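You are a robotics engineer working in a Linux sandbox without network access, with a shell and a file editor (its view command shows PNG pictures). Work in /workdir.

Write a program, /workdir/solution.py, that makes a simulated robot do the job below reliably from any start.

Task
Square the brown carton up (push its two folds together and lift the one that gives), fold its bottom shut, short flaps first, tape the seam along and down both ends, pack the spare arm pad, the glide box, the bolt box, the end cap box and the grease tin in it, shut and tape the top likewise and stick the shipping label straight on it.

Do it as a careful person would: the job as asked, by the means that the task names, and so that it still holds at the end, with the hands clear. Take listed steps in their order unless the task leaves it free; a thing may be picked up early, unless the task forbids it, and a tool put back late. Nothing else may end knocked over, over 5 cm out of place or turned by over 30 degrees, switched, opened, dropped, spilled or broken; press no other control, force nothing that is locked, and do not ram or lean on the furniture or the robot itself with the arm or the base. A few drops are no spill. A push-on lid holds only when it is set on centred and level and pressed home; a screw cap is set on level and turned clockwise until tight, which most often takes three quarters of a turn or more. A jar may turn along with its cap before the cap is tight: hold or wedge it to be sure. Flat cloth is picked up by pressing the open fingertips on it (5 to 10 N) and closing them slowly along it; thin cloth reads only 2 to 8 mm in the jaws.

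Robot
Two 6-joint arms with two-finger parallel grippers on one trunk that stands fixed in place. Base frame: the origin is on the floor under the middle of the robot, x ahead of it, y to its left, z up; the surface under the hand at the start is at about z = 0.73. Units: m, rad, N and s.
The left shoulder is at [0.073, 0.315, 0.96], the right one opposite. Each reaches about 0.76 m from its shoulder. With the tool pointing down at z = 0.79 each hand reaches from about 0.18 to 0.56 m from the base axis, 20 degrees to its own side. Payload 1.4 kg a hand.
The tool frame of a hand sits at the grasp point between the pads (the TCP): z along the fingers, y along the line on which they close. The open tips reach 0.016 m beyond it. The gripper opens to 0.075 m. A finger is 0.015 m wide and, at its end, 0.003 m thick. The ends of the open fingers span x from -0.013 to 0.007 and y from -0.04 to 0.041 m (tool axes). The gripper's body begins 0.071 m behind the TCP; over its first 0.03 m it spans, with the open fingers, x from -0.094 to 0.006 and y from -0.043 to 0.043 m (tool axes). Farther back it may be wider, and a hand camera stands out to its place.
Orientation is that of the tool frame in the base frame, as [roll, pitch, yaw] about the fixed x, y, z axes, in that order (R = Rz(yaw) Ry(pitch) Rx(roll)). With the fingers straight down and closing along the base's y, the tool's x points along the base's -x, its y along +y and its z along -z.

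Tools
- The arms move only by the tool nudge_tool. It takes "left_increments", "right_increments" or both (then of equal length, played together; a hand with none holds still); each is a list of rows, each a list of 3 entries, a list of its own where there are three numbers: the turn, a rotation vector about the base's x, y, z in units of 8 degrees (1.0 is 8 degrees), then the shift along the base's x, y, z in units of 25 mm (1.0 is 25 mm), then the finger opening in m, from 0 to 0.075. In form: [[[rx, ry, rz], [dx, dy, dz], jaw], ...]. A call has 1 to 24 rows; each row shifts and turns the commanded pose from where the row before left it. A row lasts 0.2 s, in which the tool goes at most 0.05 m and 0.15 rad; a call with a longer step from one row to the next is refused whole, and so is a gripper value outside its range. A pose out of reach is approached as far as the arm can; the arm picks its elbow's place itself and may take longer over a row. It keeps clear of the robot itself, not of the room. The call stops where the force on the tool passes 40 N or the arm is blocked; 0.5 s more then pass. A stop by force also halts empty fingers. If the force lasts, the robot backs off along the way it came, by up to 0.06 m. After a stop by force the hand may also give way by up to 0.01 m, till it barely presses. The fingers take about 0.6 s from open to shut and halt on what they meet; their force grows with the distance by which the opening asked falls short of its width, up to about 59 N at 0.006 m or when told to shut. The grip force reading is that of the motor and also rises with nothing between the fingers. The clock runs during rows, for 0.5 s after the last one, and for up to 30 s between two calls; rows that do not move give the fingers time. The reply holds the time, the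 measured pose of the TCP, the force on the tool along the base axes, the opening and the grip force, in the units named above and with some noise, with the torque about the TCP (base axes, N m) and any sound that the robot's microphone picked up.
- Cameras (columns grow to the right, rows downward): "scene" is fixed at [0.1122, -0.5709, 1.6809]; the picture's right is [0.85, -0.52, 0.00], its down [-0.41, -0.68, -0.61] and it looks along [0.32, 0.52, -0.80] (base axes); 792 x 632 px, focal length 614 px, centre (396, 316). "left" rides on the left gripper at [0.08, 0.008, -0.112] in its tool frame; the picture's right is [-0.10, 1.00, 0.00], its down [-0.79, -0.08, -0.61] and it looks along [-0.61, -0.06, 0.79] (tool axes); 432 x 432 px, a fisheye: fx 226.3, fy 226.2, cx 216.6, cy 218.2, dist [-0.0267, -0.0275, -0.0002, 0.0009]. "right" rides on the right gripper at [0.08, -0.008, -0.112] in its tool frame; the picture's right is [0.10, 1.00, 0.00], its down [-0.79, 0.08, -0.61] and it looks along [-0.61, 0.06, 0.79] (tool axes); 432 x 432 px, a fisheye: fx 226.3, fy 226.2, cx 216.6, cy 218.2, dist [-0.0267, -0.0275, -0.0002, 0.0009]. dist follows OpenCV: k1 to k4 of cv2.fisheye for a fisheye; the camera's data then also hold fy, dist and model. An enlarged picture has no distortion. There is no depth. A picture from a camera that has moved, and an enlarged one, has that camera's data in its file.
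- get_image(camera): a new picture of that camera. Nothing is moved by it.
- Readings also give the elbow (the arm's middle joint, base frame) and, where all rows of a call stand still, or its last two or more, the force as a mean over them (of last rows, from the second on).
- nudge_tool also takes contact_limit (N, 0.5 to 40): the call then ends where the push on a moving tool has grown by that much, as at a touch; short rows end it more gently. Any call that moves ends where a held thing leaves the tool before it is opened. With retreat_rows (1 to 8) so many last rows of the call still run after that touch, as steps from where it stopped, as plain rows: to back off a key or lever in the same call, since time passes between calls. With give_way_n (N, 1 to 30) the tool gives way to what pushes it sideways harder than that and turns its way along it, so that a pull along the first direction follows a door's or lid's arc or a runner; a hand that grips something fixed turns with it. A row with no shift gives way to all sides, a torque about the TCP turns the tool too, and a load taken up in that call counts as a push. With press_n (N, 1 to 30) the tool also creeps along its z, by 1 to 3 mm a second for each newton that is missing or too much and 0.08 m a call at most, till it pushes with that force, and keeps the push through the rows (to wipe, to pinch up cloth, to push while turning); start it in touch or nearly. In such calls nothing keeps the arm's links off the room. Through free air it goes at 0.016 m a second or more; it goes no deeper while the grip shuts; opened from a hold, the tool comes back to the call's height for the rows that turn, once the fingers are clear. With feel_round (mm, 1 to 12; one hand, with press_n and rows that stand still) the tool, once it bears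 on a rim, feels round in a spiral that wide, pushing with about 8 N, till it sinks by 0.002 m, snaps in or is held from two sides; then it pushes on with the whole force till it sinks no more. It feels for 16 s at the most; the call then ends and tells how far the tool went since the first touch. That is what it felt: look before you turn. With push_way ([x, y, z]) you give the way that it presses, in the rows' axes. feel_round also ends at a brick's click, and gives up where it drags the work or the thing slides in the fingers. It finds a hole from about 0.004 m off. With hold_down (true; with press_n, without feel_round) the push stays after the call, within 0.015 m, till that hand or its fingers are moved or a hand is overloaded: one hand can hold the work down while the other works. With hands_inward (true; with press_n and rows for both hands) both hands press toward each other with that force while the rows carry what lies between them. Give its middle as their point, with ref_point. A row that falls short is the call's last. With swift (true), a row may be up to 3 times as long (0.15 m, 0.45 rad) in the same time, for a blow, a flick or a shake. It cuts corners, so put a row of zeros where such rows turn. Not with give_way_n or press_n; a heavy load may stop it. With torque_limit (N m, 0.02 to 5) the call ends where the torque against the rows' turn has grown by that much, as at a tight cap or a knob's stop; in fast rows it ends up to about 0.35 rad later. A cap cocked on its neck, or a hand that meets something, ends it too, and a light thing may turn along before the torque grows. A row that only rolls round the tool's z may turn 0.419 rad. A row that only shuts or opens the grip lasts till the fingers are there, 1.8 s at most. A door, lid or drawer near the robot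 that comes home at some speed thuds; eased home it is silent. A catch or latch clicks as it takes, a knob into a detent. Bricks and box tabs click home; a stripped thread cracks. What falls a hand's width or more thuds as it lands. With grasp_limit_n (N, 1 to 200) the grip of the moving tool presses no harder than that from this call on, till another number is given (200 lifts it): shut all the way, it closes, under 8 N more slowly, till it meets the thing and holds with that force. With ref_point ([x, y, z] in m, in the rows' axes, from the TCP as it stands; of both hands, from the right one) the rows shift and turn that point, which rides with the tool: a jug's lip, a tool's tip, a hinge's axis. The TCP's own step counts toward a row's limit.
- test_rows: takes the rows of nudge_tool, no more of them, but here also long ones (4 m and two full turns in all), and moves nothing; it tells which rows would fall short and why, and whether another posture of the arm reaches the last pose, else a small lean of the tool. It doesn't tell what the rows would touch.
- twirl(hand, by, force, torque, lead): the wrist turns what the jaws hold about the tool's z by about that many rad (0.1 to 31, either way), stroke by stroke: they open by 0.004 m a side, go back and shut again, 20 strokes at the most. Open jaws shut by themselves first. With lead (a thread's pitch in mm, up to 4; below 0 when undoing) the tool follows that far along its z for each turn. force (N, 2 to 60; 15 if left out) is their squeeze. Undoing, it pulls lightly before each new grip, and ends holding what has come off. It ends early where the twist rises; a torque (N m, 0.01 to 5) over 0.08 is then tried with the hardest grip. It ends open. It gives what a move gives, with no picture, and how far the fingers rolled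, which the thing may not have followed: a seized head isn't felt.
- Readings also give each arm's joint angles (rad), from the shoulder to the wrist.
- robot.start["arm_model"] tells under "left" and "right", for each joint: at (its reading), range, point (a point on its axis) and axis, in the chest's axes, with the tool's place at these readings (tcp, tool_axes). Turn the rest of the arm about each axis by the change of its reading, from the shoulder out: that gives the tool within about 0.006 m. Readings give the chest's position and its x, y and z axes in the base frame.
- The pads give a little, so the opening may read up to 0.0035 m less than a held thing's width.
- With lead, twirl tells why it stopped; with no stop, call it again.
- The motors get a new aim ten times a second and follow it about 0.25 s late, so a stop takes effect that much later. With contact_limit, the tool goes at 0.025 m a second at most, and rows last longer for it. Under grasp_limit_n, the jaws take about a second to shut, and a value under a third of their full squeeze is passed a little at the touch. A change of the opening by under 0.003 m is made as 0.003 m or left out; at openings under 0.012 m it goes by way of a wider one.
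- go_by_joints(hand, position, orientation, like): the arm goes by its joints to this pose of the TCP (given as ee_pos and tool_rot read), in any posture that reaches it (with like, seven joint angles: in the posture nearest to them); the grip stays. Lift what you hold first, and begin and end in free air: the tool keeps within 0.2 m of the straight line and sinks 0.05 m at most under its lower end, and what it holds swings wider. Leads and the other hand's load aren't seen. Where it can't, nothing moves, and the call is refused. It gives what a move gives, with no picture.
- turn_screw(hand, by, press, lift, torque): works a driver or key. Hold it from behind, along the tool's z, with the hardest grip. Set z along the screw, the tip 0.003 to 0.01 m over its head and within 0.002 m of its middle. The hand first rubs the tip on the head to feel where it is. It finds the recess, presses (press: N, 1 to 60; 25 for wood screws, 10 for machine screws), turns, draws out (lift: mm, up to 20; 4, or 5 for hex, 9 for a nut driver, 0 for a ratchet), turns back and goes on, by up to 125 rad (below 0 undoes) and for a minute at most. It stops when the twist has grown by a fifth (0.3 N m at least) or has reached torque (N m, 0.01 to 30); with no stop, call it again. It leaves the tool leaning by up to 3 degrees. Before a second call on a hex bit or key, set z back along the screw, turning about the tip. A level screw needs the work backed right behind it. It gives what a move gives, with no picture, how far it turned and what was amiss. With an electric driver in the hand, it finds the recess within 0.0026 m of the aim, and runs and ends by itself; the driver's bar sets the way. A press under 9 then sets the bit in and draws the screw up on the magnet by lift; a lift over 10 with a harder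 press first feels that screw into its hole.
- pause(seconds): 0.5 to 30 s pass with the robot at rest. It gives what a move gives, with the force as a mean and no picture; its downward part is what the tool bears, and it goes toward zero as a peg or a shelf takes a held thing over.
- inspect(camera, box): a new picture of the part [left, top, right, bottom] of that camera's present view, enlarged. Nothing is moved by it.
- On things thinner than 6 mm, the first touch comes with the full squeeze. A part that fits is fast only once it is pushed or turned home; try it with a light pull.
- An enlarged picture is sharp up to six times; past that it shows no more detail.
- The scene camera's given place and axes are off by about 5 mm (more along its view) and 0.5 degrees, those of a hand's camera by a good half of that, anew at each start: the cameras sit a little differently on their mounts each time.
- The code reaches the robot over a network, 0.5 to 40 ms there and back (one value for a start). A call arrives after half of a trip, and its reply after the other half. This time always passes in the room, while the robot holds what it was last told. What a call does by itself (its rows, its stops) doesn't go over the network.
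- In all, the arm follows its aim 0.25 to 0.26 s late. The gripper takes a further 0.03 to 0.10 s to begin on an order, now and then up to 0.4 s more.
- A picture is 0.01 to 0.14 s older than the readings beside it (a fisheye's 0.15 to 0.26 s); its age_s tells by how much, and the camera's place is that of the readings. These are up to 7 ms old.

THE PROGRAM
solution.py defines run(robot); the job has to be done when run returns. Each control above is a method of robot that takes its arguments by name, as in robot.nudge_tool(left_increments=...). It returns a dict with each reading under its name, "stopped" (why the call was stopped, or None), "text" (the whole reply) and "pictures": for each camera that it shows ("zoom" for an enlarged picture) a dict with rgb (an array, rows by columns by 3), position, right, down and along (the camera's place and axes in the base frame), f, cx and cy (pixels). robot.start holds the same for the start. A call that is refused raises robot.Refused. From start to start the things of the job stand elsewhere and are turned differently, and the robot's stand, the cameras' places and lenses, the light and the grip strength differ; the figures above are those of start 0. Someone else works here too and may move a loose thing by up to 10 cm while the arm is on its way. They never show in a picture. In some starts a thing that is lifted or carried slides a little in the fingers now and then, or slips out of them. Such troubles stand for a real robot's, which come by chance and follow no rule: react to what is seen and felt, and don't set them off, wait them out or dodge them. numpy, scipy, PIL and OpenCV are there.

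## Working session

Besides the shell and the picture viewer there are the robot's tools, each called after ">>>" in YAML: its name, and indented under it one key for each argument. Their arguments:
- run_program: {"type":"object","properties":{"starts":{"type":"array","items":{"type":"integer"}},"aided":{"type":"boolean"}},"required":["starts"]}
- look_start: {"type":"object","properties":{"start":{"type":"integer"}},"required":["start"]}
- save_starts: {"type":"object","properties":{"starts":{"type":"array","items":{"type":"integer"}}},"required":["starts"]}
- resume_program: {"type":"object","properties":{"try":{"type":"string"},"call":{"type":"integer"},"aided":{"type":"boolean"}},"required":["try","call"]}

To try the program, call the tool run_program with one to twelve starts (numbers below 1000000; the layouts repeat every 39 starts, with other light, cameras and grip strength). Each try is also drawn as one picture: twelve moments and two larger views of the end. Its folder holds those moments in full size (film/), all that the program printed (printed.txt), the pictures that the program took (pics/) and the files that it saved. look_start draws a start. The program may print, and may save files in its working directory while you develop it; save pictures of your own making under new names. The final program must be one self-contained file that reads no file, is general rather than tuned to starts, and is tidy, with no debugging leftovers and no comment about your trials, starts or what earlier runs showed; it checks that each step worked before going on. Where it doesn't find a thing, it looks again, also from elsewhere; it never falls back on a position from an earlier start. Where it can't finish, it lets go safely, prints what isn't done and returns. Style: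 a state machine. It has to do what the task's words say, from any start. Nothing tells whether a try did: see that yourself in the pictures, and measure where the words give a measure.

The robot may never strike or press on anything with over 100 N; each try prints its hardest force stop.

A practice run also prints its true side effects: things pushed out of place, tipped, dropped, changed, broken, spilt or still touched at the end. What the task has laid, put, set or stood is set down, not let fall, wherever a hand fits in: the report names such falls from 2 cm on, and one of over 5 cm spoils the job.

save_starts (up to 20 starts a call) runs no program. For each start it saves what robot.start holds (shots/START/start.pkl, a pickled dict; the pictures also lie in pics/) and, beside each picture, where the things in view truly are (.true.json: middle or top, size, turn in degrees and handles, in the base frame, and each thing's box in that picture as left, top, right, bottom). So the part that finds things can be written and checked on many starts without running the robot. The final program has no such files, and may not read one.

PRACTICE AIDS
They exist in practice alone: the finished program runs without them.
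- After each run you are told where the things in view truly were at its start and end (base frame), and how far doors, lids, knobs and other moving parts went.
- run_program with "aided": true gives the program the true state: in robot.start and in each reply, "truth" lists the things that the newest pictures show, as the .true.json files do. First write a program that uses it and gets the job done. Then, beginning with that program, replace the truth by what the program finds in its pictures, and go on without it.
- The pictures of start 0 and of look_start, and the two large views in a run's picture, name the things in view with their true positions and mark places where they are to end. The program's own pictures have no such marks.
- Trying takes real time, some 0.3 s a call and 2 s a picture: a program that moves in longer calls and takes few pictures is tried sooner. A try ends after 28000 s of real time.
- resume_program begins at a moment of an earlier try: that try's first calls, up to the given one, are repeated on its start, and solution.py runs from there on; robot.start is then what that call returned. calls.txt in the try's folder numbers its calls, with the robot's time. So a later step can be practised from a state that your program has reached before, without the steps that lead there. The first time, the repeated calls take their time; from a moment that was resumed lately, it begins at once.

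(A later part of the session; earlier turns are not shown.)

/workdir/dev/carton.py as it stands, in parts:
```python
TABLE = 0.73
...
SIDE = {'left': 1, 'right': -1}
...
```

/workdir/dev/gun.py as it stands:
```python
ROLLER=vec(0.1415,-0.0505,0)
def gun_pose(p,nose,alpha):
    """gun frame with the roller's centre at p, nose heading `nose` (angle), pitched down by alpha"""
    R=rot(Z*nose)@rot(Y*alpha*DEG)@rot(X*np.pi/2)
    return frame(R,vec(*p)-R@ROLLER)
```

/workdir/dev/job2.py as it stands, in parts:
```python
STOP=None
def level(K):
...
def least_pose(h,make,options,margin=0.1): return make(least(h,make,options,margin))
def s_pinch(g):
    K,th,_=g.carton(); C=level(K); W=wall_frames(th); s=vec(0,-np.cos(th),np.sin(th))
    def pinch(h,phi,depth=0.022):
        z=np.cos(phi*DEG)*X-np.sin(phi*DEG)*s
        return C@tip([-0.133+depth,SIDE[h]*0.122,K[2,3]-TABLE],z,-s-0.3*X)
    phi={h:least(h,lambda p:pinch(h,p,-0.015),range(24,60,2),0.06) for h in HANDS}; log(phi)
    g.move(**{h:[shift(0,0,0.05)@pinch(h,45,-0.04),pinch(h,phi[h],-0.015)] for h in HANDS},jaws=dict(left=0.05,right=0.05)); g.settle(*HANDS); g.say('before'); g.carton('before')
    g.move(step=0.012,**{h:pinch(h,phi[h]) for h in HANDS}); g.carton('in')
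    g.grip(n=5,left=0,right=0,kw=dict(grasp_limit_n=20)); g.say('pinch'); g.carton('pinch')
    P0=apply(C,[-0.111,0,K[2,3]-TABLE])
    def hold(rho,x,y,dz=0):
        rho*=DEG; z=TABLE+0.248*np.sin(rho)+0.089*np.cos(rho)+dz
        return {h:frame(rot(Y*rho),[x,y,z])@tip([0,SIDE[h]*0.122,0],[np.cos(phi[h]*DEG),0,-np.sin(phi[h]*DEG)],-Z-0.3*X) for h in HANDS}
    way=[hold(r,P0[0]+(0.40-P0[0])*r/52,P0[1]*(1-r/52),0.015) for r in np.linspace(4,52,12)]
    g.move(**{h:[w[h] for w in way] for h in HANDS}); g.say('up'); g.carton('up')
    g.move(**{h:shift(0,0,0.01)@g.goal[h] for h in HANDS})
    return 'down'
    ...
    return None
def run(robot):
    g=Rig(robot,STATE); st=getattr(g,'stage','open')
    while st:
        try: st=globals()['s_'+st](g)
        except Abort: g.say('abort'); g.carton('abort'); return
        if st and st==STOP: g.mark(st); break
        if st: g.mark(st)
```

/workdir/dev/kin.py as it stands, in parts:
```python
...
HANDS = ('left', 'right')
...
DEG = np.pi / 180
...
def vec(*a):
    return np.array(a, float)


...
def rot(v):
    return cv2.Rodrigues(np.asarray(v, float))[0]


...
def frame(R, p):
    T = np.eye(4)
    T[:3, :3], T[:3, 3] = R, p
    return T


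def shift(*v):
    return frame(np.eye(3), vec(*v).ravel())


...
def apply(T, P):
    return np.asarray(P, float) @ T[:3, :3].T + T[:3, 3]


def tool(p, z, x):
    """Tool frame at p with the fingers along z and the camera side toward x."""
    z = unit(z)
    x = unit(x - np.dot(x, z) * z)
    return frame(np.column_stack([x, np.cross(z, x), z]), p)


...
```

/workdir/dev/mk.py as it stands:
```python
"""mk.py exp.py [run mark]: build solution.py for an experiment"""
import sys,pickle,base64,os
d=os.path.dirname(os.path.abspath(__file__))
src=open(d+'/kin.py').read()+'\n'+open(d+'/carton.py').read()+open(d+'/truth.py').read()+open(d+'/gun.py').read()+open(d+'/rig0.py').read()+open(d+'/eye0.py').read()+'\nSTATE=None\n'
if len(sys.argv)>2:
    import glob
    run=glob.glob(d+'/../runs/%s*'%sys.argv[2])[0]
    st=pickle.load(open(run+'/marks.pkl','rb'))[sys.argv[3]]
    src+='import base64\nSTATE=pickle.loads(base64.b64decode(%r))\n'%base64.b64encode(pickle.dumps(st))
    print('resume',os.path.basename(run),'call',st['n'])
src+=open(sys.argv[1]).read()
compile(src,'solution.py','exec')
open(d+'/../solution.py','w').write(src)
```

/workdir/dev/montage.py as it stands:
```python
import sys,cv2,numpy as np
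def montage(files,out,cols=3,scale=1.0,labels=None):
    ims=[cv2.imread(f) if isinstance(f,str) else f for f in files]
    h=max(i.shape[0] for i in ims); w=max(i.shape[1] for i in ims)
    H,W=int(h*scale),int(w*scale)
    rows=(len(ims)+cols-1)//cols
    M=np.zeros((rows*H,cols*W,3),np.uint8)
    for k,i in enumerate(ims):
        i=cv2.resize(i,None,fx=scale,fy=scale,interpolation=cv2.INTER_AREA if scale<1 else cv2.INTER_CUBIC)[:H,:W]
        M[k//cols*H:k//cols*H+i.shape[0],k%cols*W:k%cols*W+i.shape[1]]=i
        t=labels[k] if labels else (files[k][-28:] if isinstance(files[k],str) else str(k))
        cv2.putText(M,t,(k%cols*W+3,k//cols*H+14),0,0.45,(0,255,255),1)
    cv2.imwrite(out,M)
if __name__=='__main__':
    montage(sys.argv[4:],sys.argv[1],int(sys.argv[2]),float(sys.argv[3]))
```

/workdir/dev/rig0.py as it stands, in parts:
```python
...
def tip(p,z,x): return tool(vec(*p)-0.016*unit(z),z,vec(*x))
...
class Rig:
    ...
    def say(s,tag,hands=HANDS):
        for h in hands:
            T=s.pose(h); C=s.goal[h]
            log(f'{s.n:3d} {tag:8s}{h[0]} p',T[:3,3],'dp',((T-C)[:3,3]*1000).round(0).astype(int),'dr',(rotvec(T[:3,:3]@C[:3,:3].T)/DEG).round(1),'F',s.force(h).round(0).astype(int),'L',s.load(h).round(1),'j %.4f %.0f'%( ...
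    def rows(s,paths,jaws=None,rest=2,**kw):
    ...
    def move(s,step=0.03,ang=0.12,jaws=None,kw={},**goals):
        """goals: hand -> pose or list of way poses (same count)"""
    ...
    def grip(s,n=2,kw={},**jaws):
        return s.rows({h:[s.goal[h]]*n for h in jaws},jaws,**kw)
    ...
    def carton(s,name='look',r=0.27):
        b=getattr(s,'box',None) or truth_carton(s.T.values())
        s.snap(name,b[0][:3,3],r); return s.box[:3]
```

```bash
cd /workdir; dev/v 4 0.4
```

```text
/workdir/runs/033_start5
     s01_look K [ 0.45  -0.052  0.815] a[ 1.    0.02 -0.  ] b[-0.02  1.    0.  ] open 75 bot:0/0/0/-0 top:0/0/0/-0
     s02_pushed K [ 0.55  -0.049  0.814] a[ 0.99 -0.1  -0.  ] b[0.1  0.99 0.  ] open 71 bot:0/0/1/-0 top:0/0/0/-0
MARK pinch call 59
     s03_look K [ 0.55  -0.049  0.814] a[ 0.99 -0.1  -0.  ] b[0.1  0.99 0.  ] open 71 bot:0/0/1/-0 top:0/0/0/-0
{'left': 24, 'right': 24}
 63 before  l p [0.404 0.085 0.823] dp [ 3 -2  3] dr [-0.1 -0.7  0.3] F [ 0  1 -4] L [ 0.1 -0.  -0.3] j 0.0499 0
 63 before  r p [ 0.373 -0.158  0.819] dp [-4 -2 -2] dr [-0.3  0.2  0.2] F [ 2  2 -6] L [ 2.3  0.7 -1.9] j 0.0500 0
     s04_before K [ 0.553 -0.051  0.813] a[ 0.99 -0.11  0.  ] b[0.11 0.99 0.  ] open 69 bot:0/0/2/-0 top:0/0/0/-0
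     s05_in K [ 0.554 -0.051  0.813] a[ 0.99 -0.1   0.  ] b[0.1  0.99 0.  ] open 69 bot:0/0/2/-0 top:0/0/0/-0
 67 pinch   l p [0.441 0.083 0.822] dp [4 0 1] dr [-0.4 -0.4  0.5] F [-4  3  3] L [-2.3  0.   1.4] j 0.0031 22
 67 pinch   r p [ 0.413 -0.158  0.82 ] dp [0 2 0] dr [ 0.6 -0.1  0.2] F [-3 -1  3] L [-1.3 -0.6  0.9] j 0.0031 22
     s06_pinch K [ 0.555 -0.05   0.813] a[ 0.99 -0.11  0.  ] b[0.11 0.99 0.  ] open 69 bot:0/1/2/1 top:0/0/0/-0
 69 up      l p [0.397 0.124 1.009] dp [ 1  2 -2] dr [0.1 0.  1.3] F [-8  4 -5] L [-0.4 -0.   2.3] j 0.0031 22
 69 up      r p [ 0.394 -0.121  1.011] dp [-2  1  0] dr [ 1.1  0.  -0.8] F [-7 -4 -5] L [-0.3 -0.4  1.5] j 0.0031 23
     s07_up K [ 0.466 -0.003  0.902] a[ 0.62 -0.01 -0.78] b[-0.02  1.   -0.03] open 87 bot:0/0/2/2 top:0/0/0/-0
MARK down call 72
 73 loose   l p [0.398 0.124 1.019] dp [ 1  2 -2] dr [0.1 0.3 1. ] F [-9  4 -7] L [-0.2 -0.2  1.6] j 0.0032 7
 73 loose   r p [ 0.394 -0.121  1.021] dp [-2  1  0] dr [ 1.1  0.3 -0.9] F [-8 -5 -6] L [-0.  -0.4  1.3] j 0.0034 7
     s08_loose K [ 0.466 -0.004  0.911] a[ 0.62 -0.02 -0.79] b[-0.01  1.   -0.03] open 87 bot:0/-0/2/2 top:0/0/0/-0
 75 down    l p [0.417 0.123 0.996] dp [-9  1 10] dr [-0.1  0.3  0.5] F [-8  2  3] L [ 1.7  0.2 -2.7] j 0.0038 6
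 75 down    r p [ 0.418 -0.123  0.99 ] dp [-8 -1  5] dr [ 0.4  0.7 -0.2] F [-7 -2  2] L [ 1.1 -0.1 -0.8] j 0.0036 6
     s09_down K [ 0.486 -0.003  0.885] a[ 0.61  0.02 -0.79] b[-0.03  1.   -0.  ] open 87 bot:0/-2/2/3 top:0/0/0/-0
     s10_let K [ 0.495 -0.004  0.889] a[ 0.59  0.02 -0.81] b[-0.03  1.   -0.  ] open 87 bot:0/-1/2/1 top:0/0/0/-0
```

View /workdir/view/m.png

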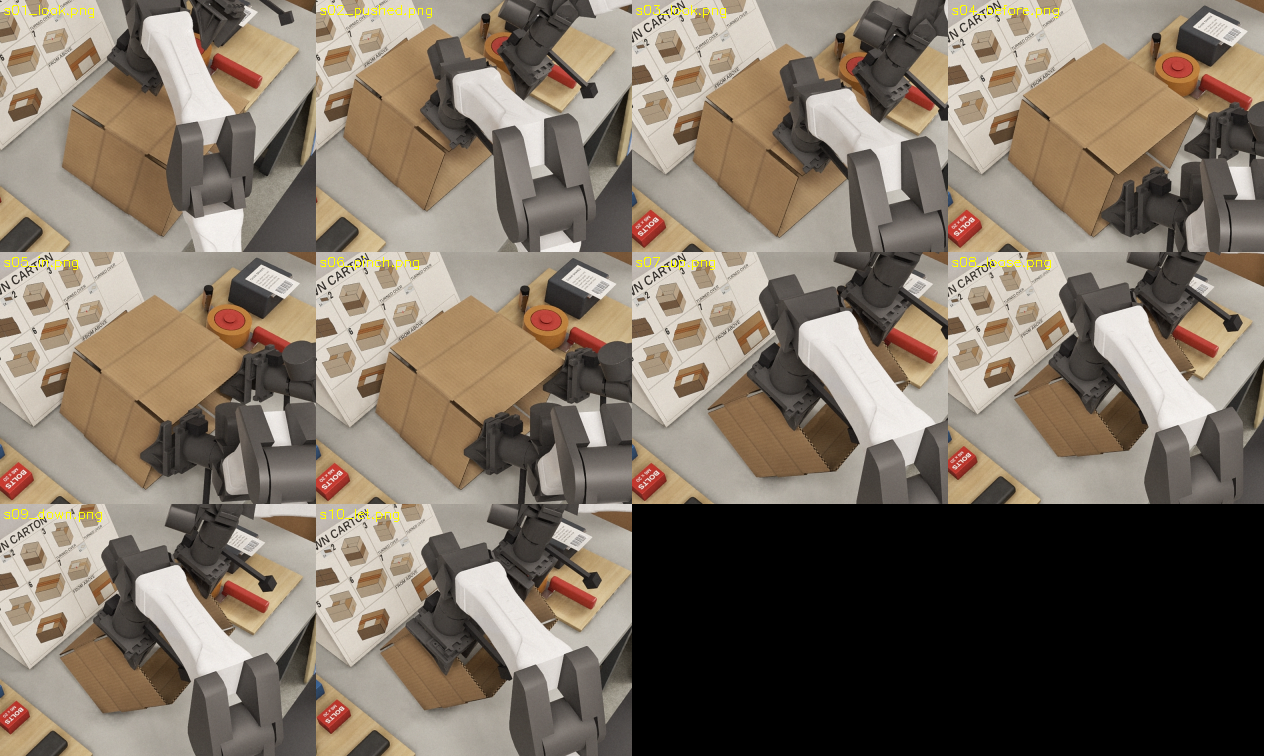

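```bash
cd /workdir; ls runs/009*/ runs/010*/ runs/011*/ runs/003*/ runs/002*/ | tr '\n' ' ' | cut -c1-2500; echo; ls view; cat dev/scan6.py dev/scan5.py
```

```text
runs/002_start1/: b1.png b2.png b3.png board.png calls.txt car.png film film.png gun.png gun2.png items.png lab.png pics printed.txt solution.py  runs/003_start1/: calls.txt film film.png pics printed.txt solution.py  runs/009_start1/: calls.txt film film.png hist.pkl log.txt marks.pkl pics printed.txt s01_at.pkl s01_at.png s02_shut.pkl s02_shut.png s03_lift.pkl s03_lift.png s04_lift.pkl s04_lift.png s05_up.pkl s05_up.png s06_up.pkl s06_up.png solution.py  runs/010_start1/: calls.txt film film.png hist.pkl log.txt marks.pkl pics printed.txt s01_air.pkl s01_air.png s02_near.pkl s02_near.png s03_on.pkl s03_on.png s04_draw.pkl s04_draw.png s05_draw.pkl s05_draw.png s06_lift.pkl s06_lift.png s07_tilt.pkl s07_tilt.png s08_tilt.pkl s08_tilt.png s09_away.pkl s09_away.png solution.py  runs/011_start1/: calls.txt film film.png hist.pkl log.txt pics printed.txt s01_draw60.pkl s01_draw60.png s02_lift.pkl s02_lift.png s03_draw20.pkl s03_draw20.png s04_lift.pkl s04_lift.png s05_draw100.pkl s05_draw100.png s06_lift.pkl s06_lift.png s07_draw130.pkl s07_draw130.png s08_lift.pkl s08_lift.png solution.py 

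m.png
m2.png
from kin import *
exec(open('gun.py').read())
def marg(c,psi,top,H):
    n=vec(np.cos(psi),np.sin(psi),0); m=[]
    for s,dz,als in((.146,-.055,[90]),(.136,0,[80,90]),(.06,.012,[50,60,70]),(-.06,.012,[40,50,60]),(-.136,0,[30,40]),(-.136,-.055,[30,40]),(-.15,-.055,[80])):
        m.append(max(inverse('right',gun_pose(vec(*c,top+dz)+s*n,psi,al)@H)[1] for al in als))
    return min(m),int(np.argmin(m))
for gx in (-.07,):
 for tilt in (-20,0,15):
  H=tool([gx,-.015,-.004],[np.tan(tilt*DEG),0,-1],X)
  for top in (.922,.836):
    o=[]
    for y in (-.15,-.1,-.05,0,.05):
        b=max((marg((x,y),psi*DEG,top,H),x,psi) for x in np.arange(.36,.56,.03) for psi in range(-90,30,10))
        o.append('%5.2f#%d x%.2f p%3d'%(*b[0],*b[1:]))
    print(gx,tilt,top,*o,sep=' | ')
from kin import *
exec(open('gun.py').read())
def marg(c,psi,top,H):
    n=vec(np.cos(psi),np.sin(psi),0); m=[]
    for s,dz,als in((.146,-.05,[82]),(.136,0,[70,82]),(.06,.012,[50,60,70]),(-.06,.012,[30,40,50,60]),(-.136,0,[20,30,40]),(-.136,-.05,[20,30,40]),(-.15,-.05,[65])):
        m.append(max(inverse('right',gun_pose(vec(*c,top+dz)+s*n,psi,al)@H)[1] for al in als))
    return min(m),int(np.argmin(m))
for gx in (-.085,-.07):
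 for tilt in (15,25,35):
  H=tool([gx,-.015,-.004],[np.tan(tilt*DEG),0,-1],-X)
  for top in (.922,.836):
    o=[]
    for y in (-.15,-.1,-.05,0,.05):
        b=max((marg((x,y),psi*DEG,top,H),x,psi) for x in np.arange(.33,.46,.02) for psi in range(0,60,5))
        o.append('%5.2f#%d x%.2f p%2d'%(*b[0],*b[1:]))
    print(gx,tilt,top,*o,sep=' | ')
```

```bash
cd /workdir; R=runs/002_start1; python3 dev/montage.py view/m.png 2 0.85 $R/gun.png $R/gun2.png $R/board.png runs/010_start1/s03_on.png
```

```text
(no output)
```

View /workdir/view/m.png

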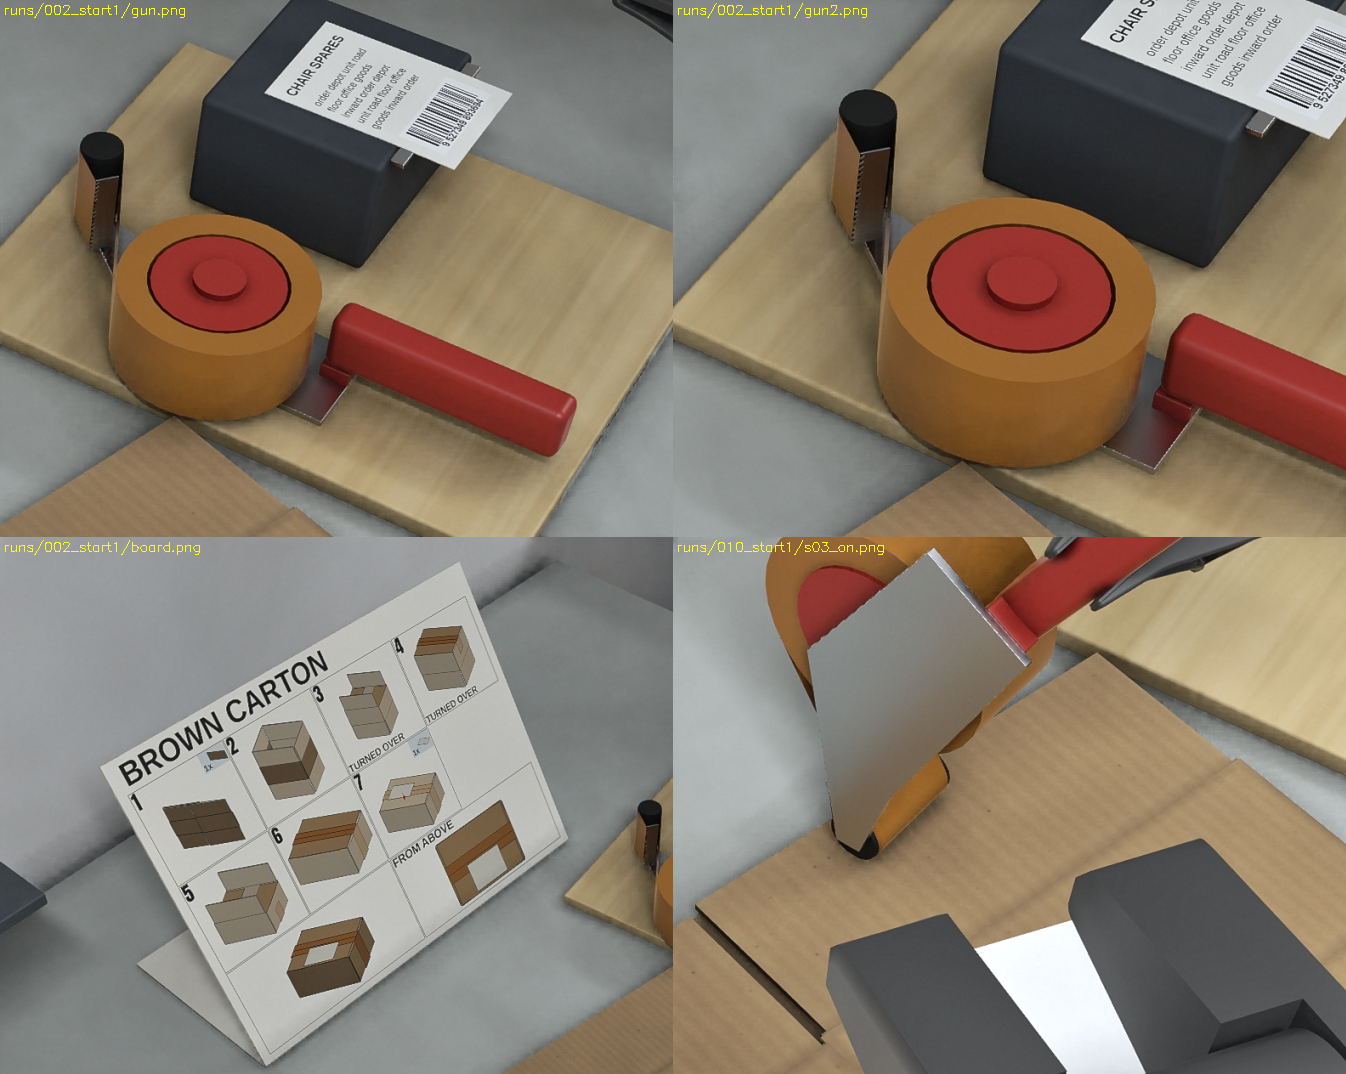

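```bash
cd /workdir; python3 - <<'E'
s=open('dev/job2.py').read()
a=s.index("    P0=apply(C,[-0.111"); b=s.index("def run(robot)")
s=s[:a]+'''    P0=apply(C,[-0.111,0,K[2,3]-TABLE]); yaw0=np.arctan2(C[1,0],C[0,0]); goal=vec(0.45,-0.02); YAW=25*DEG
    def hold(rho,dz=0):
        u=rho/90; rho*=DEG; z=TABLE+0.248*np.sin(rho)+0.089*np.cos(rho)+dz; xy=P0[:2]+(goal-P0[:2])*min(1,u*1.8)
        return {h:frame(rot(Z*(yaw0+(YAW-yaw0)*u**2))@rot(Y*rho),[*xy,z])@tool([-0.007,SIDE[h]*0.122,0],[np.cos(phi[h]*DEG),0,-np.sin(phi[h]*DEG)],-Z-0.3*X)@shift(0,0,-0.008) for h in HANDS}
    def go(way): g.move(**{h:[w[h] for w in way] for h in HANDS})
    go([hold(r,0.015) for r in np.linspace(4,44,11)]+[hold(48,0.008),hold(50,0)]); g.say('up'); g.carton('up')
    for h in HANDS:
        g.grip(n=2,**{h:0.016}); phi[h]=-18; g.move(**{h:hold(50)[h]}); g.grip(n=4,**{h:0}); g.say('regrip'); g.carton('regrip')
    go([hold(r,0.006) for r in np.linspace(54,90,10)]); g.say('erect'); g.carton('erect'); go([hold(90,-0.002)])
    g.grip(n=2,left=0.03,right=0.03); g.carton('let')
    g.move(**{h:shift(0,0,0.05)@g.goal[h] for h in HANDS}); g.carton('clear')
    return 'short'
def upright(K):
    b=K[:3,1]; return frame(rot(Z*(np.arctan2(b[1],b[0])-np.pi/2)),[*K[:2,3],K[2,3]])
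def s_short(g):
    K,th,_=g.carton(); U=upright(K)
    def at(h,a,r=0.065,off=0.007):
        s=SIDE[h]; a*=DEG; lean=np.interp(a/DEG,[0,90,140],[25,25,8])*DEG
        p=[-0.02,s*(0.12-r*np.sin(a)+off*np.cos(a)),0.047+r*np.cos(a)+off*np.sin(a)]
        return least_pose(h,lambda f:U@tip(p,[np.tan(f*DEG),-s*np.tan(lean),-1],-X),range(0,40,2))
    g.move(**{h:[at(h,0,0.115,0.03),at(h,0,0.065,0.025)] for h in HANDS},jaws=dict(left=0,right=0))
    for lo,hi in ((0,45),(45,90),(90,115),(115,140)):
        g.rows({h:[at(h,a) for a in np.arange(lo,hi+1,5)] for h in HANDS}); g.say('fold'); g.carton('f%d'%hi)
        if hi==90:
            g.rows({h:[at(h,a) for a in np.arange(90,14,-15)] for h in HANDS}); g.carton('back'); g.rows({h:[at(h,a) for a in np.arange(20,91,10)] for h in HANDS})
    g.rows({h:[at(h,a) for a in np.arange(130,39,-10)] for h in HANDS}); g.carton('rest')
    return 'long'
'''+s[b:]
s=s.replace("STOP=None","STOP='long'")
open('dev/job2.py','w').write(s)
E
python3 dev/mk.py dev/job2.py 033 pinch; tail -3 runs/033*/calls.txt | cut -c1-150
```

```text
resume 033_start5 call 59
76 99.6 s inspect
77 101.5 s nudge_tool
78 101.5 s inspect
```

>>> resume_program:
  try: "033_start5"
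  call: 59
  aided: true

```text
start 5: the program ran to its end; ended at 136 s after 43 calls; force stops 0; side effects: none; picture: runs/034_start5/film.png
truly, at the start (base frame, m): brown carton middle [0.44, 0.025, 0.732], turned -90.0 degrees; spare arm pad middle [0.52, 0.318, 0.754], turned 90.0 degrees; brown carton inside top [0.395, 0.025, 0.818], turned -90.0 degrees; glide box middle [0.73, 0.278, 0.761], turned 90.0 degrees; bolt box middle [0.635, 0.273, 0.757], turned 90.0 degrees; end cap box middle [0.73, 0.373, 0.759], turned 180.0 degrees; grease tin middle [0.625, 0.368, 0.757], turned 90.0 degrees; shipping label middle [0.535, -0.515, 0.817], turned -90.0 degrees; brown carton back bottom flap middle [0.346, -0.145, 0.742], turned to 0.0 degrees (shut 90.0, open 0.0); brown carton front bottom flap middle [0.346, 0.025, 0.732], turned to 0.0 degrees (shut 90.0, open 0.0); brown carton back wall middle [0.44, -0.145, 0.742], turned to 178.0 degrees (shut 90.0, open 0.0); brown carton left bottom flap middle [0.35, 0.06, 0.739], turned to 0.0 degrees (shut 90.0, open 0.0); brown carton left wall middle [0.44, 0.06, 0.739], turned to 2.0 degrees (shut 90.0, open 0.0); brown carton back top flap middle [0.534, -0.145, 0.742], turned to 0.0 degrees (shut 90.0, open 0.0); brown carton front top flap middle [0.534, 0.025, 0.732], turned to 0.0 degrees (shut 90.0, open 0.0); brown carton left top flap middle [0.53, 0.06, 0.739], turned to 0.0 degrees (shut 90.0, open 0.0)
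truly, at the end (base frame, m): brown carton middle [0.375, -0.061, 0.866], turned -62.0 degrees; spare arm pad middle [0.52, 0.318, 0.754], turned 90.0 degrees; brown carton inside top [0.452, -0.02, 0.911], turned -62.0 degrees; glide box middle [0.73, 0.278, 0.761], turned 90.0 degrees; bolt box middle [0.635, 0.273, 0.757], turned 90.0 degrees; end cap box middle [0.73, 0.373, 0.759], turned 180.0 degrees; grease tin middle [0.625, 0.368, 0.757], turned 90.0 degrees; shipping label middle [0.535, -0.515, 0.817], turned -90.0 degrees; brown carton right bottom flap middle [0.494, -0.097, 0.933], turned to 63.0 degrees (shut 90.0, open 0.0); brown carton left bottom flap middle [0.413, 0.049, 0.933], turned to 62.5 degrees (shut 90.0, open 0.0); brown carton front bottom flap middle [0.374, -0.062, 0.96], turned to -1.5 degrees (shut 90.0, open 0.0); brown carton right wall middle [0.511, -0.131, 0.866], turned to 87.4 degrees (shut 90.0, open 0.0); brown carton left wall middle [0.397, 0.084, 0.866], turned to 87.4 degrees (shut 90.0, open 0.0); brown carton back bottom flap middle [0.533, 0.014, 0.96], turned to -1.5 degrees (shut 90.0, open 0.0); brown carton back wall middle [0.532, 0.014, 0.866], turned to 92.6 degrees (shut 90.0, open 0.0); brown carton right top flap middle [0.51, -0.131, 0.777], turned to -0.0 degrees (shut 90.0, open 0.0)
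truly, parts that move: brown carton back bottom flap turns from 90 (shut) to 0 (open) degrees: 0 at the start, -1.6 to 1.6 on the way, -1.5 at the end; brown carton front bottom flap turns from 90 (shut) to 0 (open) degrees: 0 at the start, -2.8 to 0.1 on the way, -1.5 at the end; brown carton back wall turns from 90 (shut) to 0 (open) degrees: 178 at the start, 91.1 to 178 on the way, 92.6 at the end; brown carton left bottom flap turns from 90 (shut) to 0 (open) degrees: 0 at the start, -1.2 to 118.8 on the way, 62.5 at the end; brown carton left wall turns from 90 (shut) to 0 (open) degrees: 2 at the start, 2 to 88.9 on the way, 87.4 at the end; brown carton back top flap turns from 90 (shut) to 0 (open) degrees: 0 at the start, 0 to 0 on the way, 0 at the end; brown carton front top flap turns from 90 (shut) to 0 (open) degrees: 0 at the start, 0 to 0 on the way, 0 at the end; brown carton left top flap turns from 90 (shut) to 0 (open) degrees: 0 at the start, 0 to 0 on the way, 0 at the end
```

```bash
cd /workdir; dev/v 4 0.4 's{0[5-9],1*,2*}*.png 2>/dev/null' | tail -n +11
```

```text
 69 up      l p [0.44  0.102 0.994] dp [4 1 4] dr [-0.3 -1.3  1.2] F [-9  5 -5] L [-0.5 -0.2  0.1] j 0.0031 22
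 69 up      r p [ 0.454 -0.142  0.995] dp [3 0 4] dr [ 0.7 -1.6 -1.2] F [-9 -3 -5] L [-1.1 -0.4  0.6] j 0.0031 22
     s05_up K [ 0.522 -0.02   0.891] a[ 0.66  0.03 -0.75] b[-0.09  1.   -0.03] open 86 bot:0/-1/2/3 top:0/0/0/-0
 73 regrip  l p [0.431 0.1   0.989] dp [ 1 -1  3] dr [-0.4 -0.7  0.4] F [ 5 -4  1] L [ 0.6  0.1 -0.7] j 0.0029 21
 73 regrip  r p [ 0.452 -0.142  0.994] dp [0 0 3] dr [ 0.7 -0.6 -0.5] F [-9 -3 -5] L [-0.6 -0.2  0.4] j 0.0031 22
     s06_regrip K [ 0.521 -0.019  0.89 ] a[ 0.65  0.03 -0.76] b[-0.06  1.   -0.01] open 88 bot:0/1/2/2 top:0/0/0/-0
 77 regrip  l p [0.431 0.1   0.99 ] dp [ 0 -2  3] dr [-0.3 -0.8  0.2] F [ 4 -3  1] L [ 1.5  0.2 -1.5] j 0.0029 22
 77 regrip  r p [ 0.444 -0.143  0.986] dp [-3 -1 -1] dr [-0.1  0.3  0.1] F [6 2 1] L [-0.2 -0.2  0.3] j 0.0031 22
     s07_regrip K [ 0.521 -0.019  0.889] a[ 0.65  0.04 -0.76] b[-0.07  1.   -0.  ] open 88 bot:0/-0/1/2 top:0/0/0/-0
 79 erect   l p [0.398 0.09  1.002] dp [2 1 4] dr [-0.1 -0.8  0.7] F [-7  5 -4] L [-0.  -0.2 -0.4] j 0.0029 21
 79 erect   r p [ 0.5   -0.133  1.002] dp [ 0 -1  3] dr [ 0.1 -0.5 -0.8] F [-11  -3  -6] L [-0.4 -0.1  0.2] j 0.0031 22
     s08_erect K [ 0.449 -0.025  0.87 ] a[ 0.02 -0.02 -1.  ] b[-0.46  0.89 -0.03] open 85 bot:0/1/1/1 top:0/0/0/-0
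     s09_let K [ 0.449 -0.028  0.866] a[ 0. -0. -1.] b[-0.46  0.89 -0.  ] open 85 bot:0/-1/1/1 top:0/0/0/-0
   unreachable left 1 [-0.58   0.491  0.945  1.536  0.266 -0.993]
     s10_clear K [ 0.449 -0.027  0.866] a[-0.  0. -1.] b[-0.46  0.89  0.  ] open 85 bot:0/-1/1/1 top:0/0/0/-0
MARK short call 86
     s11_look K [ 0.449 -0.027  0.866] a[-0.  0. -1.] b[-0.46  0.89  0.  ] open 85 bot:0/-1/1/1 top:0/0/0/-0
   unreachable right 0 [ 0.312  0.905  0.24   1.662  0.125 -0.09 ]
 89 fold    l p [0.386 0.049 0.982] dp [-5  9  3] dr [1.5 0.9 0.5] F [-7  7  1] L [ 1.4 -3.  -2.2] j 0.0000 37
 89 fold    r p [ 0.483 -0.139  0.985] dp [ 15 -24   7] dr [-3.5 -4.7 -1.4] F [-10  -8  -3] L [-2.4  5.  -2.3] j 0.0000 29
     s12_f45 K [ 0.456 -0.031  0.866] a[ 0. -0. -1.] b[-0.48  0.88 -0.  ] open 84 bot:-1/29/0/17 top:0/0/0/-0
 91 fold    l p [0.4   0.025 0.945] dp [-2  7 10] dr [0.6 0.3 0.5] F [-1  4  9] L [ 1.7 -3.5 -4. ] j 0.0000 37
 91 fold    r p [ 0.468 -0.111  0.951] dp [ 11 -18  17] dr [-2.4 -4.9 -0.9] F [ 3 -3  6] L [-2.3  3.7 -2.5] j 0.0000 29
     s13_f90 K [ 0.455 -0.027  0.866] a[ 0. -0. -1.] b[-0.48  0.88 -0.  ] open 87 bot:-3/74/-2/67 top:0/0/0/-0
     s14_back K [ 0.453 -0.025  0.866] a[ 0. -0. -1.] b[-0.47  0.88 -0.  ] open 87 bot:-1/37/-2/32 top:0/0/0/-0
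 96 fold    l p [0.405 0.016 0.917] dp [ 3 -3 10] dr [-1.1 -1.2  0.6] F [-7  6  1] L [ 0.1 -0.2 -1.7] j 0.0000 36
 96 fold    r p [ 0.455 -0.095  0.93 ] dp [-4 -2 23] dr [ 0.8 -1.  -0.6] F [-1 -2  4] L [-0.   0.8 -4.9] j 0.0000 28
     s15_f115 K [ 0.453 -0.023  0.866] a[-0.  0. -1.] b[-0.46  0.89  0.  ] open 88 bot:-2/100/-2/93 top:0/0/0/-0
 98 fold    l p [0.403 0.022 0.895] dp [ 6 -8 11] dr [-2.2 -1.9  0.3] F [-7  5  1] L [-0.1  0.7 -2.1] j 0.0000 37
 98 fold    r p [ 0.459 -0.099  0.903] dp [-7  4 20] dr [ 2.   0.2 -0.4] F [5 2 5] L [ 0.5 -0.6 -4.9] j 0.0000 28
     s16_f140 K [ 0.454 -0.023  0.866] a[ 0.  0. -1.] b[-0.46  0.89 -0.  ] open 88 bot:-2/119/-2/120 top:0/0/0/-0
     s17_rest K [ 0.453 -0.024  0.866] a[ 0. -0. -1.] b[-0.47  0.88 -0.  ] open 87 bot:-2/62/-2/63 top:0/0/0/-0
MARK long call 102
```

View /workdir/view/m.png

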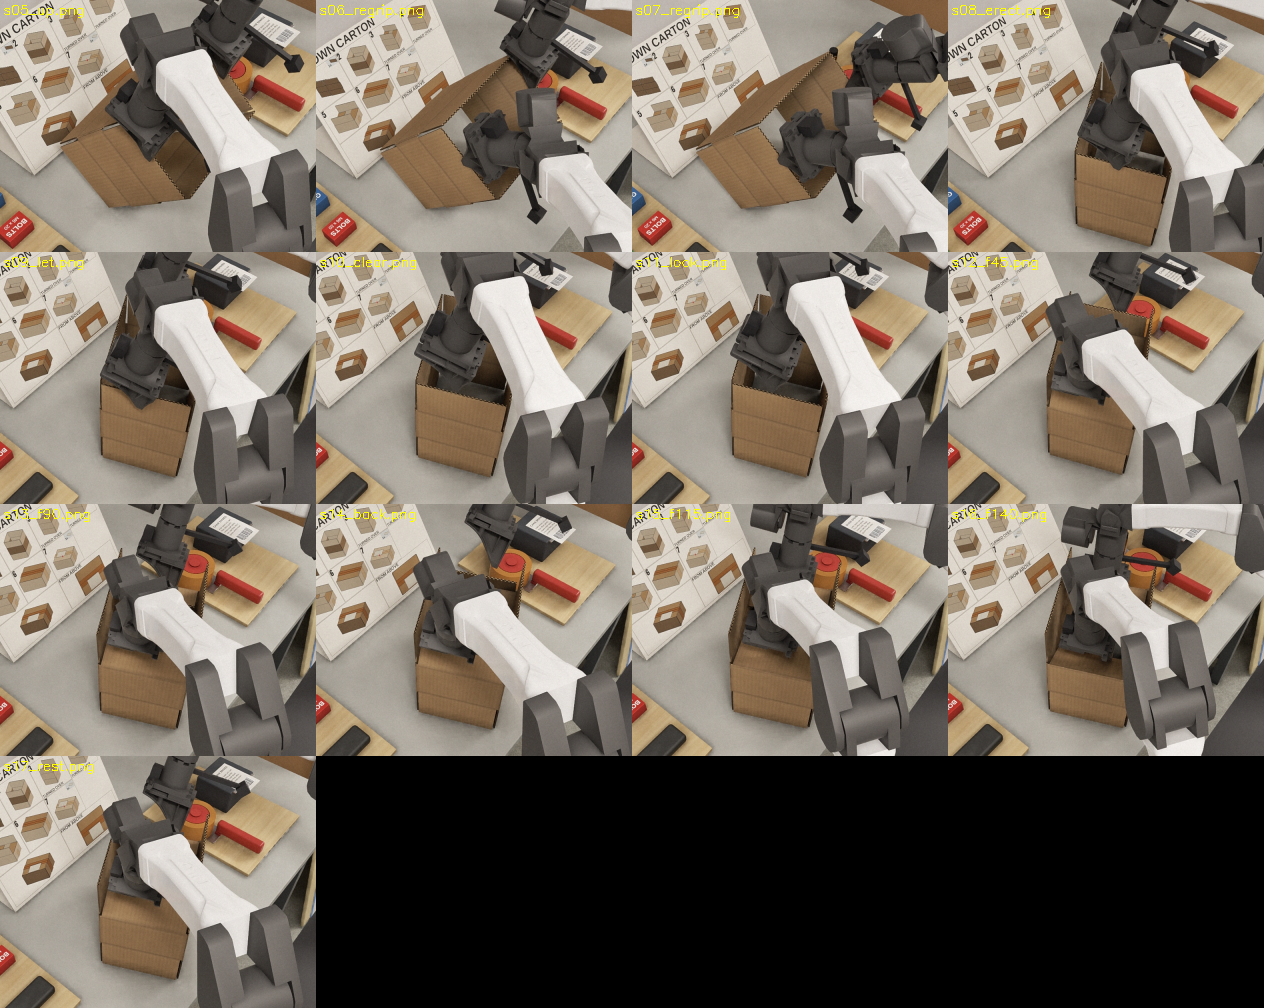

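```bash
cd /workdir
python3 - <<'E'
s=open('dev/job2.py').read()
b=s.index("def run(robot)")
s=s[:b]+'''def s_long(g):
    K,th,_=g.carton(); U=upright(K); FACE=dict(left=1,right=-1)
    def at(h,a,r=0.068,off=0.006):
        s=FACE[h]; a*=DEG
        p=[s*(0.085-r*np.sin(a)+off*np.cos(a)),SIDE[h]*0.02,0.051+r*np.cos(a)+(off)*np.sin(a)]
        return least_pose(h,lambda f:U@tip(p,[np.tan(f*DEG),-SIDE[h]*np.tan(40*DEG),-1],-X),range(0 if s>0 else 35,60,2))
    g.move(left=[shift(0,0,0.07)@at('left',0,0.068,-0.05),at('left',0,0.115,0.03),at('left',0,0.068,0.03)],right=[shift(0,-0.03,0.07)@at('right',0,0.068,-0.03),at('right',0,0.115,0.03),at('right',0,0.068,0.03)]); g.say('before'); g.carton('before')
    for lo,hi in ((0,15),(15,30),(30,50),(50,70),(70,95)):
        g.rows({h:[at(h,a) for a in np.arange(lo,hi+1,5)] for h in HANDS}); g.say('fold'); g.carton('f%d'%hi)
    return 'gun'
'''+s[b:]
s=s.replace("STOP='long'","STOP='gun'")
open('dev/job2.py','w').write(s)
E
python3 dev/mk.py dev/job2.py 034 long
```

```text
resume 034_start5 call 102
```

>>> resume_program:
  try: "034_start5"
  call: 102
  aided: true

```text
start 5: the program ran to its end; ended at 149 s after 14 calls; force stops 0; side effects: spares carton back bottom is still touched; spares carton front bottom is still touched; picture: runs/035_start5/film.png
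truly, at the start (base frame, m): brown carton middle [0.44, 0.025, 0.732], turned -90.0 degrees; spare arm pad middle [0.52, 0.318, 0.754], turned 90.0 degrees; brown carton inside top [0.395, 0.025, 0.818], turned -90.0 degrees; glide box middle [0.73, 0.278, 0.761], turned 90.0 degrees; bolt box middle [0.635, 0.273, 0.757], turned 90.0 degrees; end cap box middle [0.73, 0.373, 0.759], turned 180.0 degrees; grease tin middle [0.625, 0.368, 0.757], turned 90.0 degrees; shipping label middle [0.535, -0.515, 0.817], turned -90.0 degrees; brown carton back bottom flap middle [0.346, -0.145, 0.742], turned to 0.0 degrees (shut 90.0, open 0.0); brown carton front bottom flap middle [0.346, 0.025, 0.732], turned to 0.0 degrees (shut 90.0, open 0.0); brown carton back wall middle [0.44, -0.145, 0.742], turned to 178.0 degrees (shut 90.0, open 0.0); brown carton left bottom flap middle [0.35, 0.06, 0.739], turned to 0.0 degrees (shut 90.0, open 0.0); brown carton left wall middle [0.44, 0.06, 0.739], turned to 2.0 degrees (shut 90.0, open 0.0); brown carton back top flap middle [0.534, -0.145, 0.742], turned to 0.0 degrees (shut 90.0, open 0.0); brown carton front top flap middle [0.534, 0.025, 0.732], turned to 0.0 degrees (shut 90.0, open 0.0); brown carton left top flap middle [0.53, 0.06, 0.739], turned to 0.0 degrees (shut 90.0, open 0.0)
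truly, at the end (base frame, m): brown carton middle [0.42, -0.049, 0.863], turned -55.0 degrees; spare arm pad middle [0.52, 0.318, 0.754], turned 90.0 degrees; glide box middle [0.73, 0.278, 0.761], turned 90.0 degrees; bolt box middle [0.635, 0.273, 0.757], turned 90.0 degrees; end cap box middle [0.73, 0.373, 0.759], turned 180.0 degrees; grease tin middle [0.625, 0.368, 0.757], turned 90.0 degrees; shipping label middle [0.535, -0.515, 0.817], turned -90.0 degrees; brown carton front bottom flap middle [0.424, -0.046, 0.957], turned to 5.3 degrees (shut 90.0, open 0.0); brown carton back bottom flap middle [0.56, 0.048, 0.956], turned to 5.2 degrees (shut 90.0, open 0.0); brown carton left bottom flap middle [0.444, 0.07, 0.929], turned to 63.0 degrees (shut 90.0, open 0.0); brown carton right bottom flap middle [0.539, -0.067, 0.929], turned to 63.3 degrees (shut 90.0, open 0.0); brown carton back wall middle [0.563, 0.05, 0.863], turned to 90.1 degrees (shut 90.0, open 0.0); brown carton right wall middle [0.561, -0.099, 0.863], turned to 89.9 degrees (shut 90.0, open 0.0); brown carton left wall middle [0.422, 0.101, 0.863], turned to 89.9 degrees (shut 90.0, open 0.0); brown carton front top flap middle [0.41, -0.056, 0.771], turned to -16.9 degrees (shut 90.0, open 0.0); brown carton back top flap middle [0.552, 0.042, 0.771], turned to 18.4 degrees (shut 90.0, open 0.0)
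truly, parts that move: brown carton back bottom flap turns from 90 (shut) to 0 (open) degrees: 0 at the start, -1.6 to 5.2 on the way, 5.2 at the end; brown carton front bottom flap turns from 90 (shut) to 0 (open) degrees: 0 at the start, -2.8 to 5.3 on the way, 5.3 at the end; brown carton back wall turns from 90 (shut) to 0 (open) degrees: 178 at the start, 90.1 to 178 on the way, 90.1 at the end; brown carton left bottom flap turns from 90 (shut) to 0 (open) degrees: 0 at the start, -1.2 to 118.8 on the way, 63 at the end; brown carton left wall turns from 90 (shut) to 0 (open) degrees: 2 at the start, 2 to 89.9 on the way, 89.9 at the end; brown carton back top flap turns from 90 (shut) to 0 (open) degrees: 0 at the start, 0 to 18.4 on the way, 18.4 at the end; brown carton front top flap turns from 90 (shut) to 0 (open) degrees: 0 at the start, -16.9 to 0.8 on the way, -16.9 at the end; brown carton left top flap turns from 90 (shut) to 0 (open) degrees: 0 at the start, 0 to 0 on the way, 0 at the end
```

```bash
cd /workdir; dev/v 4 0.4
```

```text
/workdir/runs/035_start5
     s01_look K [ 0.454 -0.024  0.866] a[ 0.  0. -1.] b[-0.47  0.88  0.  ] open 87 bot:-2/62/-2/63 top:0/0/0/-0
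104 before  l p [0.541 0.059 1.001] dp [0 2 3] dr [ 0.1 -0.5  0.7] F [ 8 -2  3] L [-0.5  0.1  0.1] j 0.0000 37
104 before  r p [ 0.356 -0.109  0.995] dp [-3 -2 -1] dr [-0.6  0.3 -0.2] F [ 0 -1  3] L [0.  0.  0.8] j 0.0000 29
     s02_before K [ 0.454 -0.024  0.866] a[-0. -0. -1.] b[-0.47  0.88 -0.  ] open 87 bot:-2/62/-2/63 top:1/0/0/-0
106 fold    l p [0.523 0.057 0.987] dp [ 19  19 -10] dr [ 3.2 -1.8  3.5] F [14  3  2] L [-2.3 -3.4  0.7] j 0.0000 36
106 fold    r p [ 0.391 -0.096  0.995] dp [-5 -8 -1] dr [-1.2  1.5 -1. ] F [-10  -6  -2] L [ 1.   3.6 -1.5] j 0.0000 28
     s03_f15 K [ 0.463 -0.02   0.866] a[ 0.  0. -1.] b[-0.51  0.86 -0.  ] open 90 bot:5/63/5/63 top:1/0/1/-0
108 fold    l p [0.523 0.063 0.986] dp [34 34 -5] dr [ 4.5 -4.7  6.1] F [15  5  3] L [-3.7 -6.7 -0.9] j 0.0000 36
108 fold    r p [ 0.4   -0.093  0.995] dp [-11 -14   5] dr [-1.4  2.2 -1.3] F [-13  -9   1] L [ 2.5  6.4 -3.5] j 0.0000 28
     s04_f30 K [ 0.467 -0.016  0.866] a[-0.  0. -1.] b[-0.55  0.84  0.  ] open 90 bot:5/63/5/63 top:1/0/1/-0
110 fold    l p [0.529 0.069 0.987] dp [57 48  9] dr [ 5.6 -9.7  9.1] F [16 10  4] L [ -5.  -10.5  -3.3] j 0.0000 37
110 fold    r p [ 0.409 -0.089  0.994] dp [-20 -19  18] dr [-1.5  3.2 -1.6] F [-16 -13   8] L [ 5.   9.9 -6.5] j 0.0000 29
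     s05_f50 K [ 0.474 -0.011  0.866] a[-0. -0. -1.] b[-0.57  0.82 -0.  ] open 90 bot:5/63/5/63 top:-4/0/1/-0
112 fold    l p [0.537 0.073 0.987] dp [77 59 29] dr [  5.6 -14.8  11.5] F [16 14  6] L [ -5.3 -13.9  -6.6] j 0.0000 37
112 fold    r p [ 0.416 -0.084  0.993] dp [-24 -20  36] dr [-0.4  3.6 -1.6] F [-15 -16  16] L [  7.3  12.9 -10.1] j 0.0000 28
     s06_f70 K [ 0.481 -0.007  0.865] a[-0. -0. -1.] b[-0.57  0.82 -0.  ] open 90 bot:5/63/5/63 top:-9/0/1/-0
114 fold    l p [0.552 0.077 0.985] dp [97 66 55] dr [  5.1 -19.9  14.5] F [ 8 18 14] L [ -4.9 -16.3  -9.4] j 0.0000 36
114 fold    r p [ 0.427 -0.076  0.983] dp [-18 -16  55] dr [ 3.4  2.3 -0.9] F [-11 -18  24] L [  8.1  15.2 -14.6] j 0.0000 29
     s07_f95 K [0.491 0.001 0.863] a[-0. -0. -1.] b[-0.57  0.82 -0.  ] open 90 bot:5/63/5/63 top:-17/0/1/-0
MARK gun call 116
```

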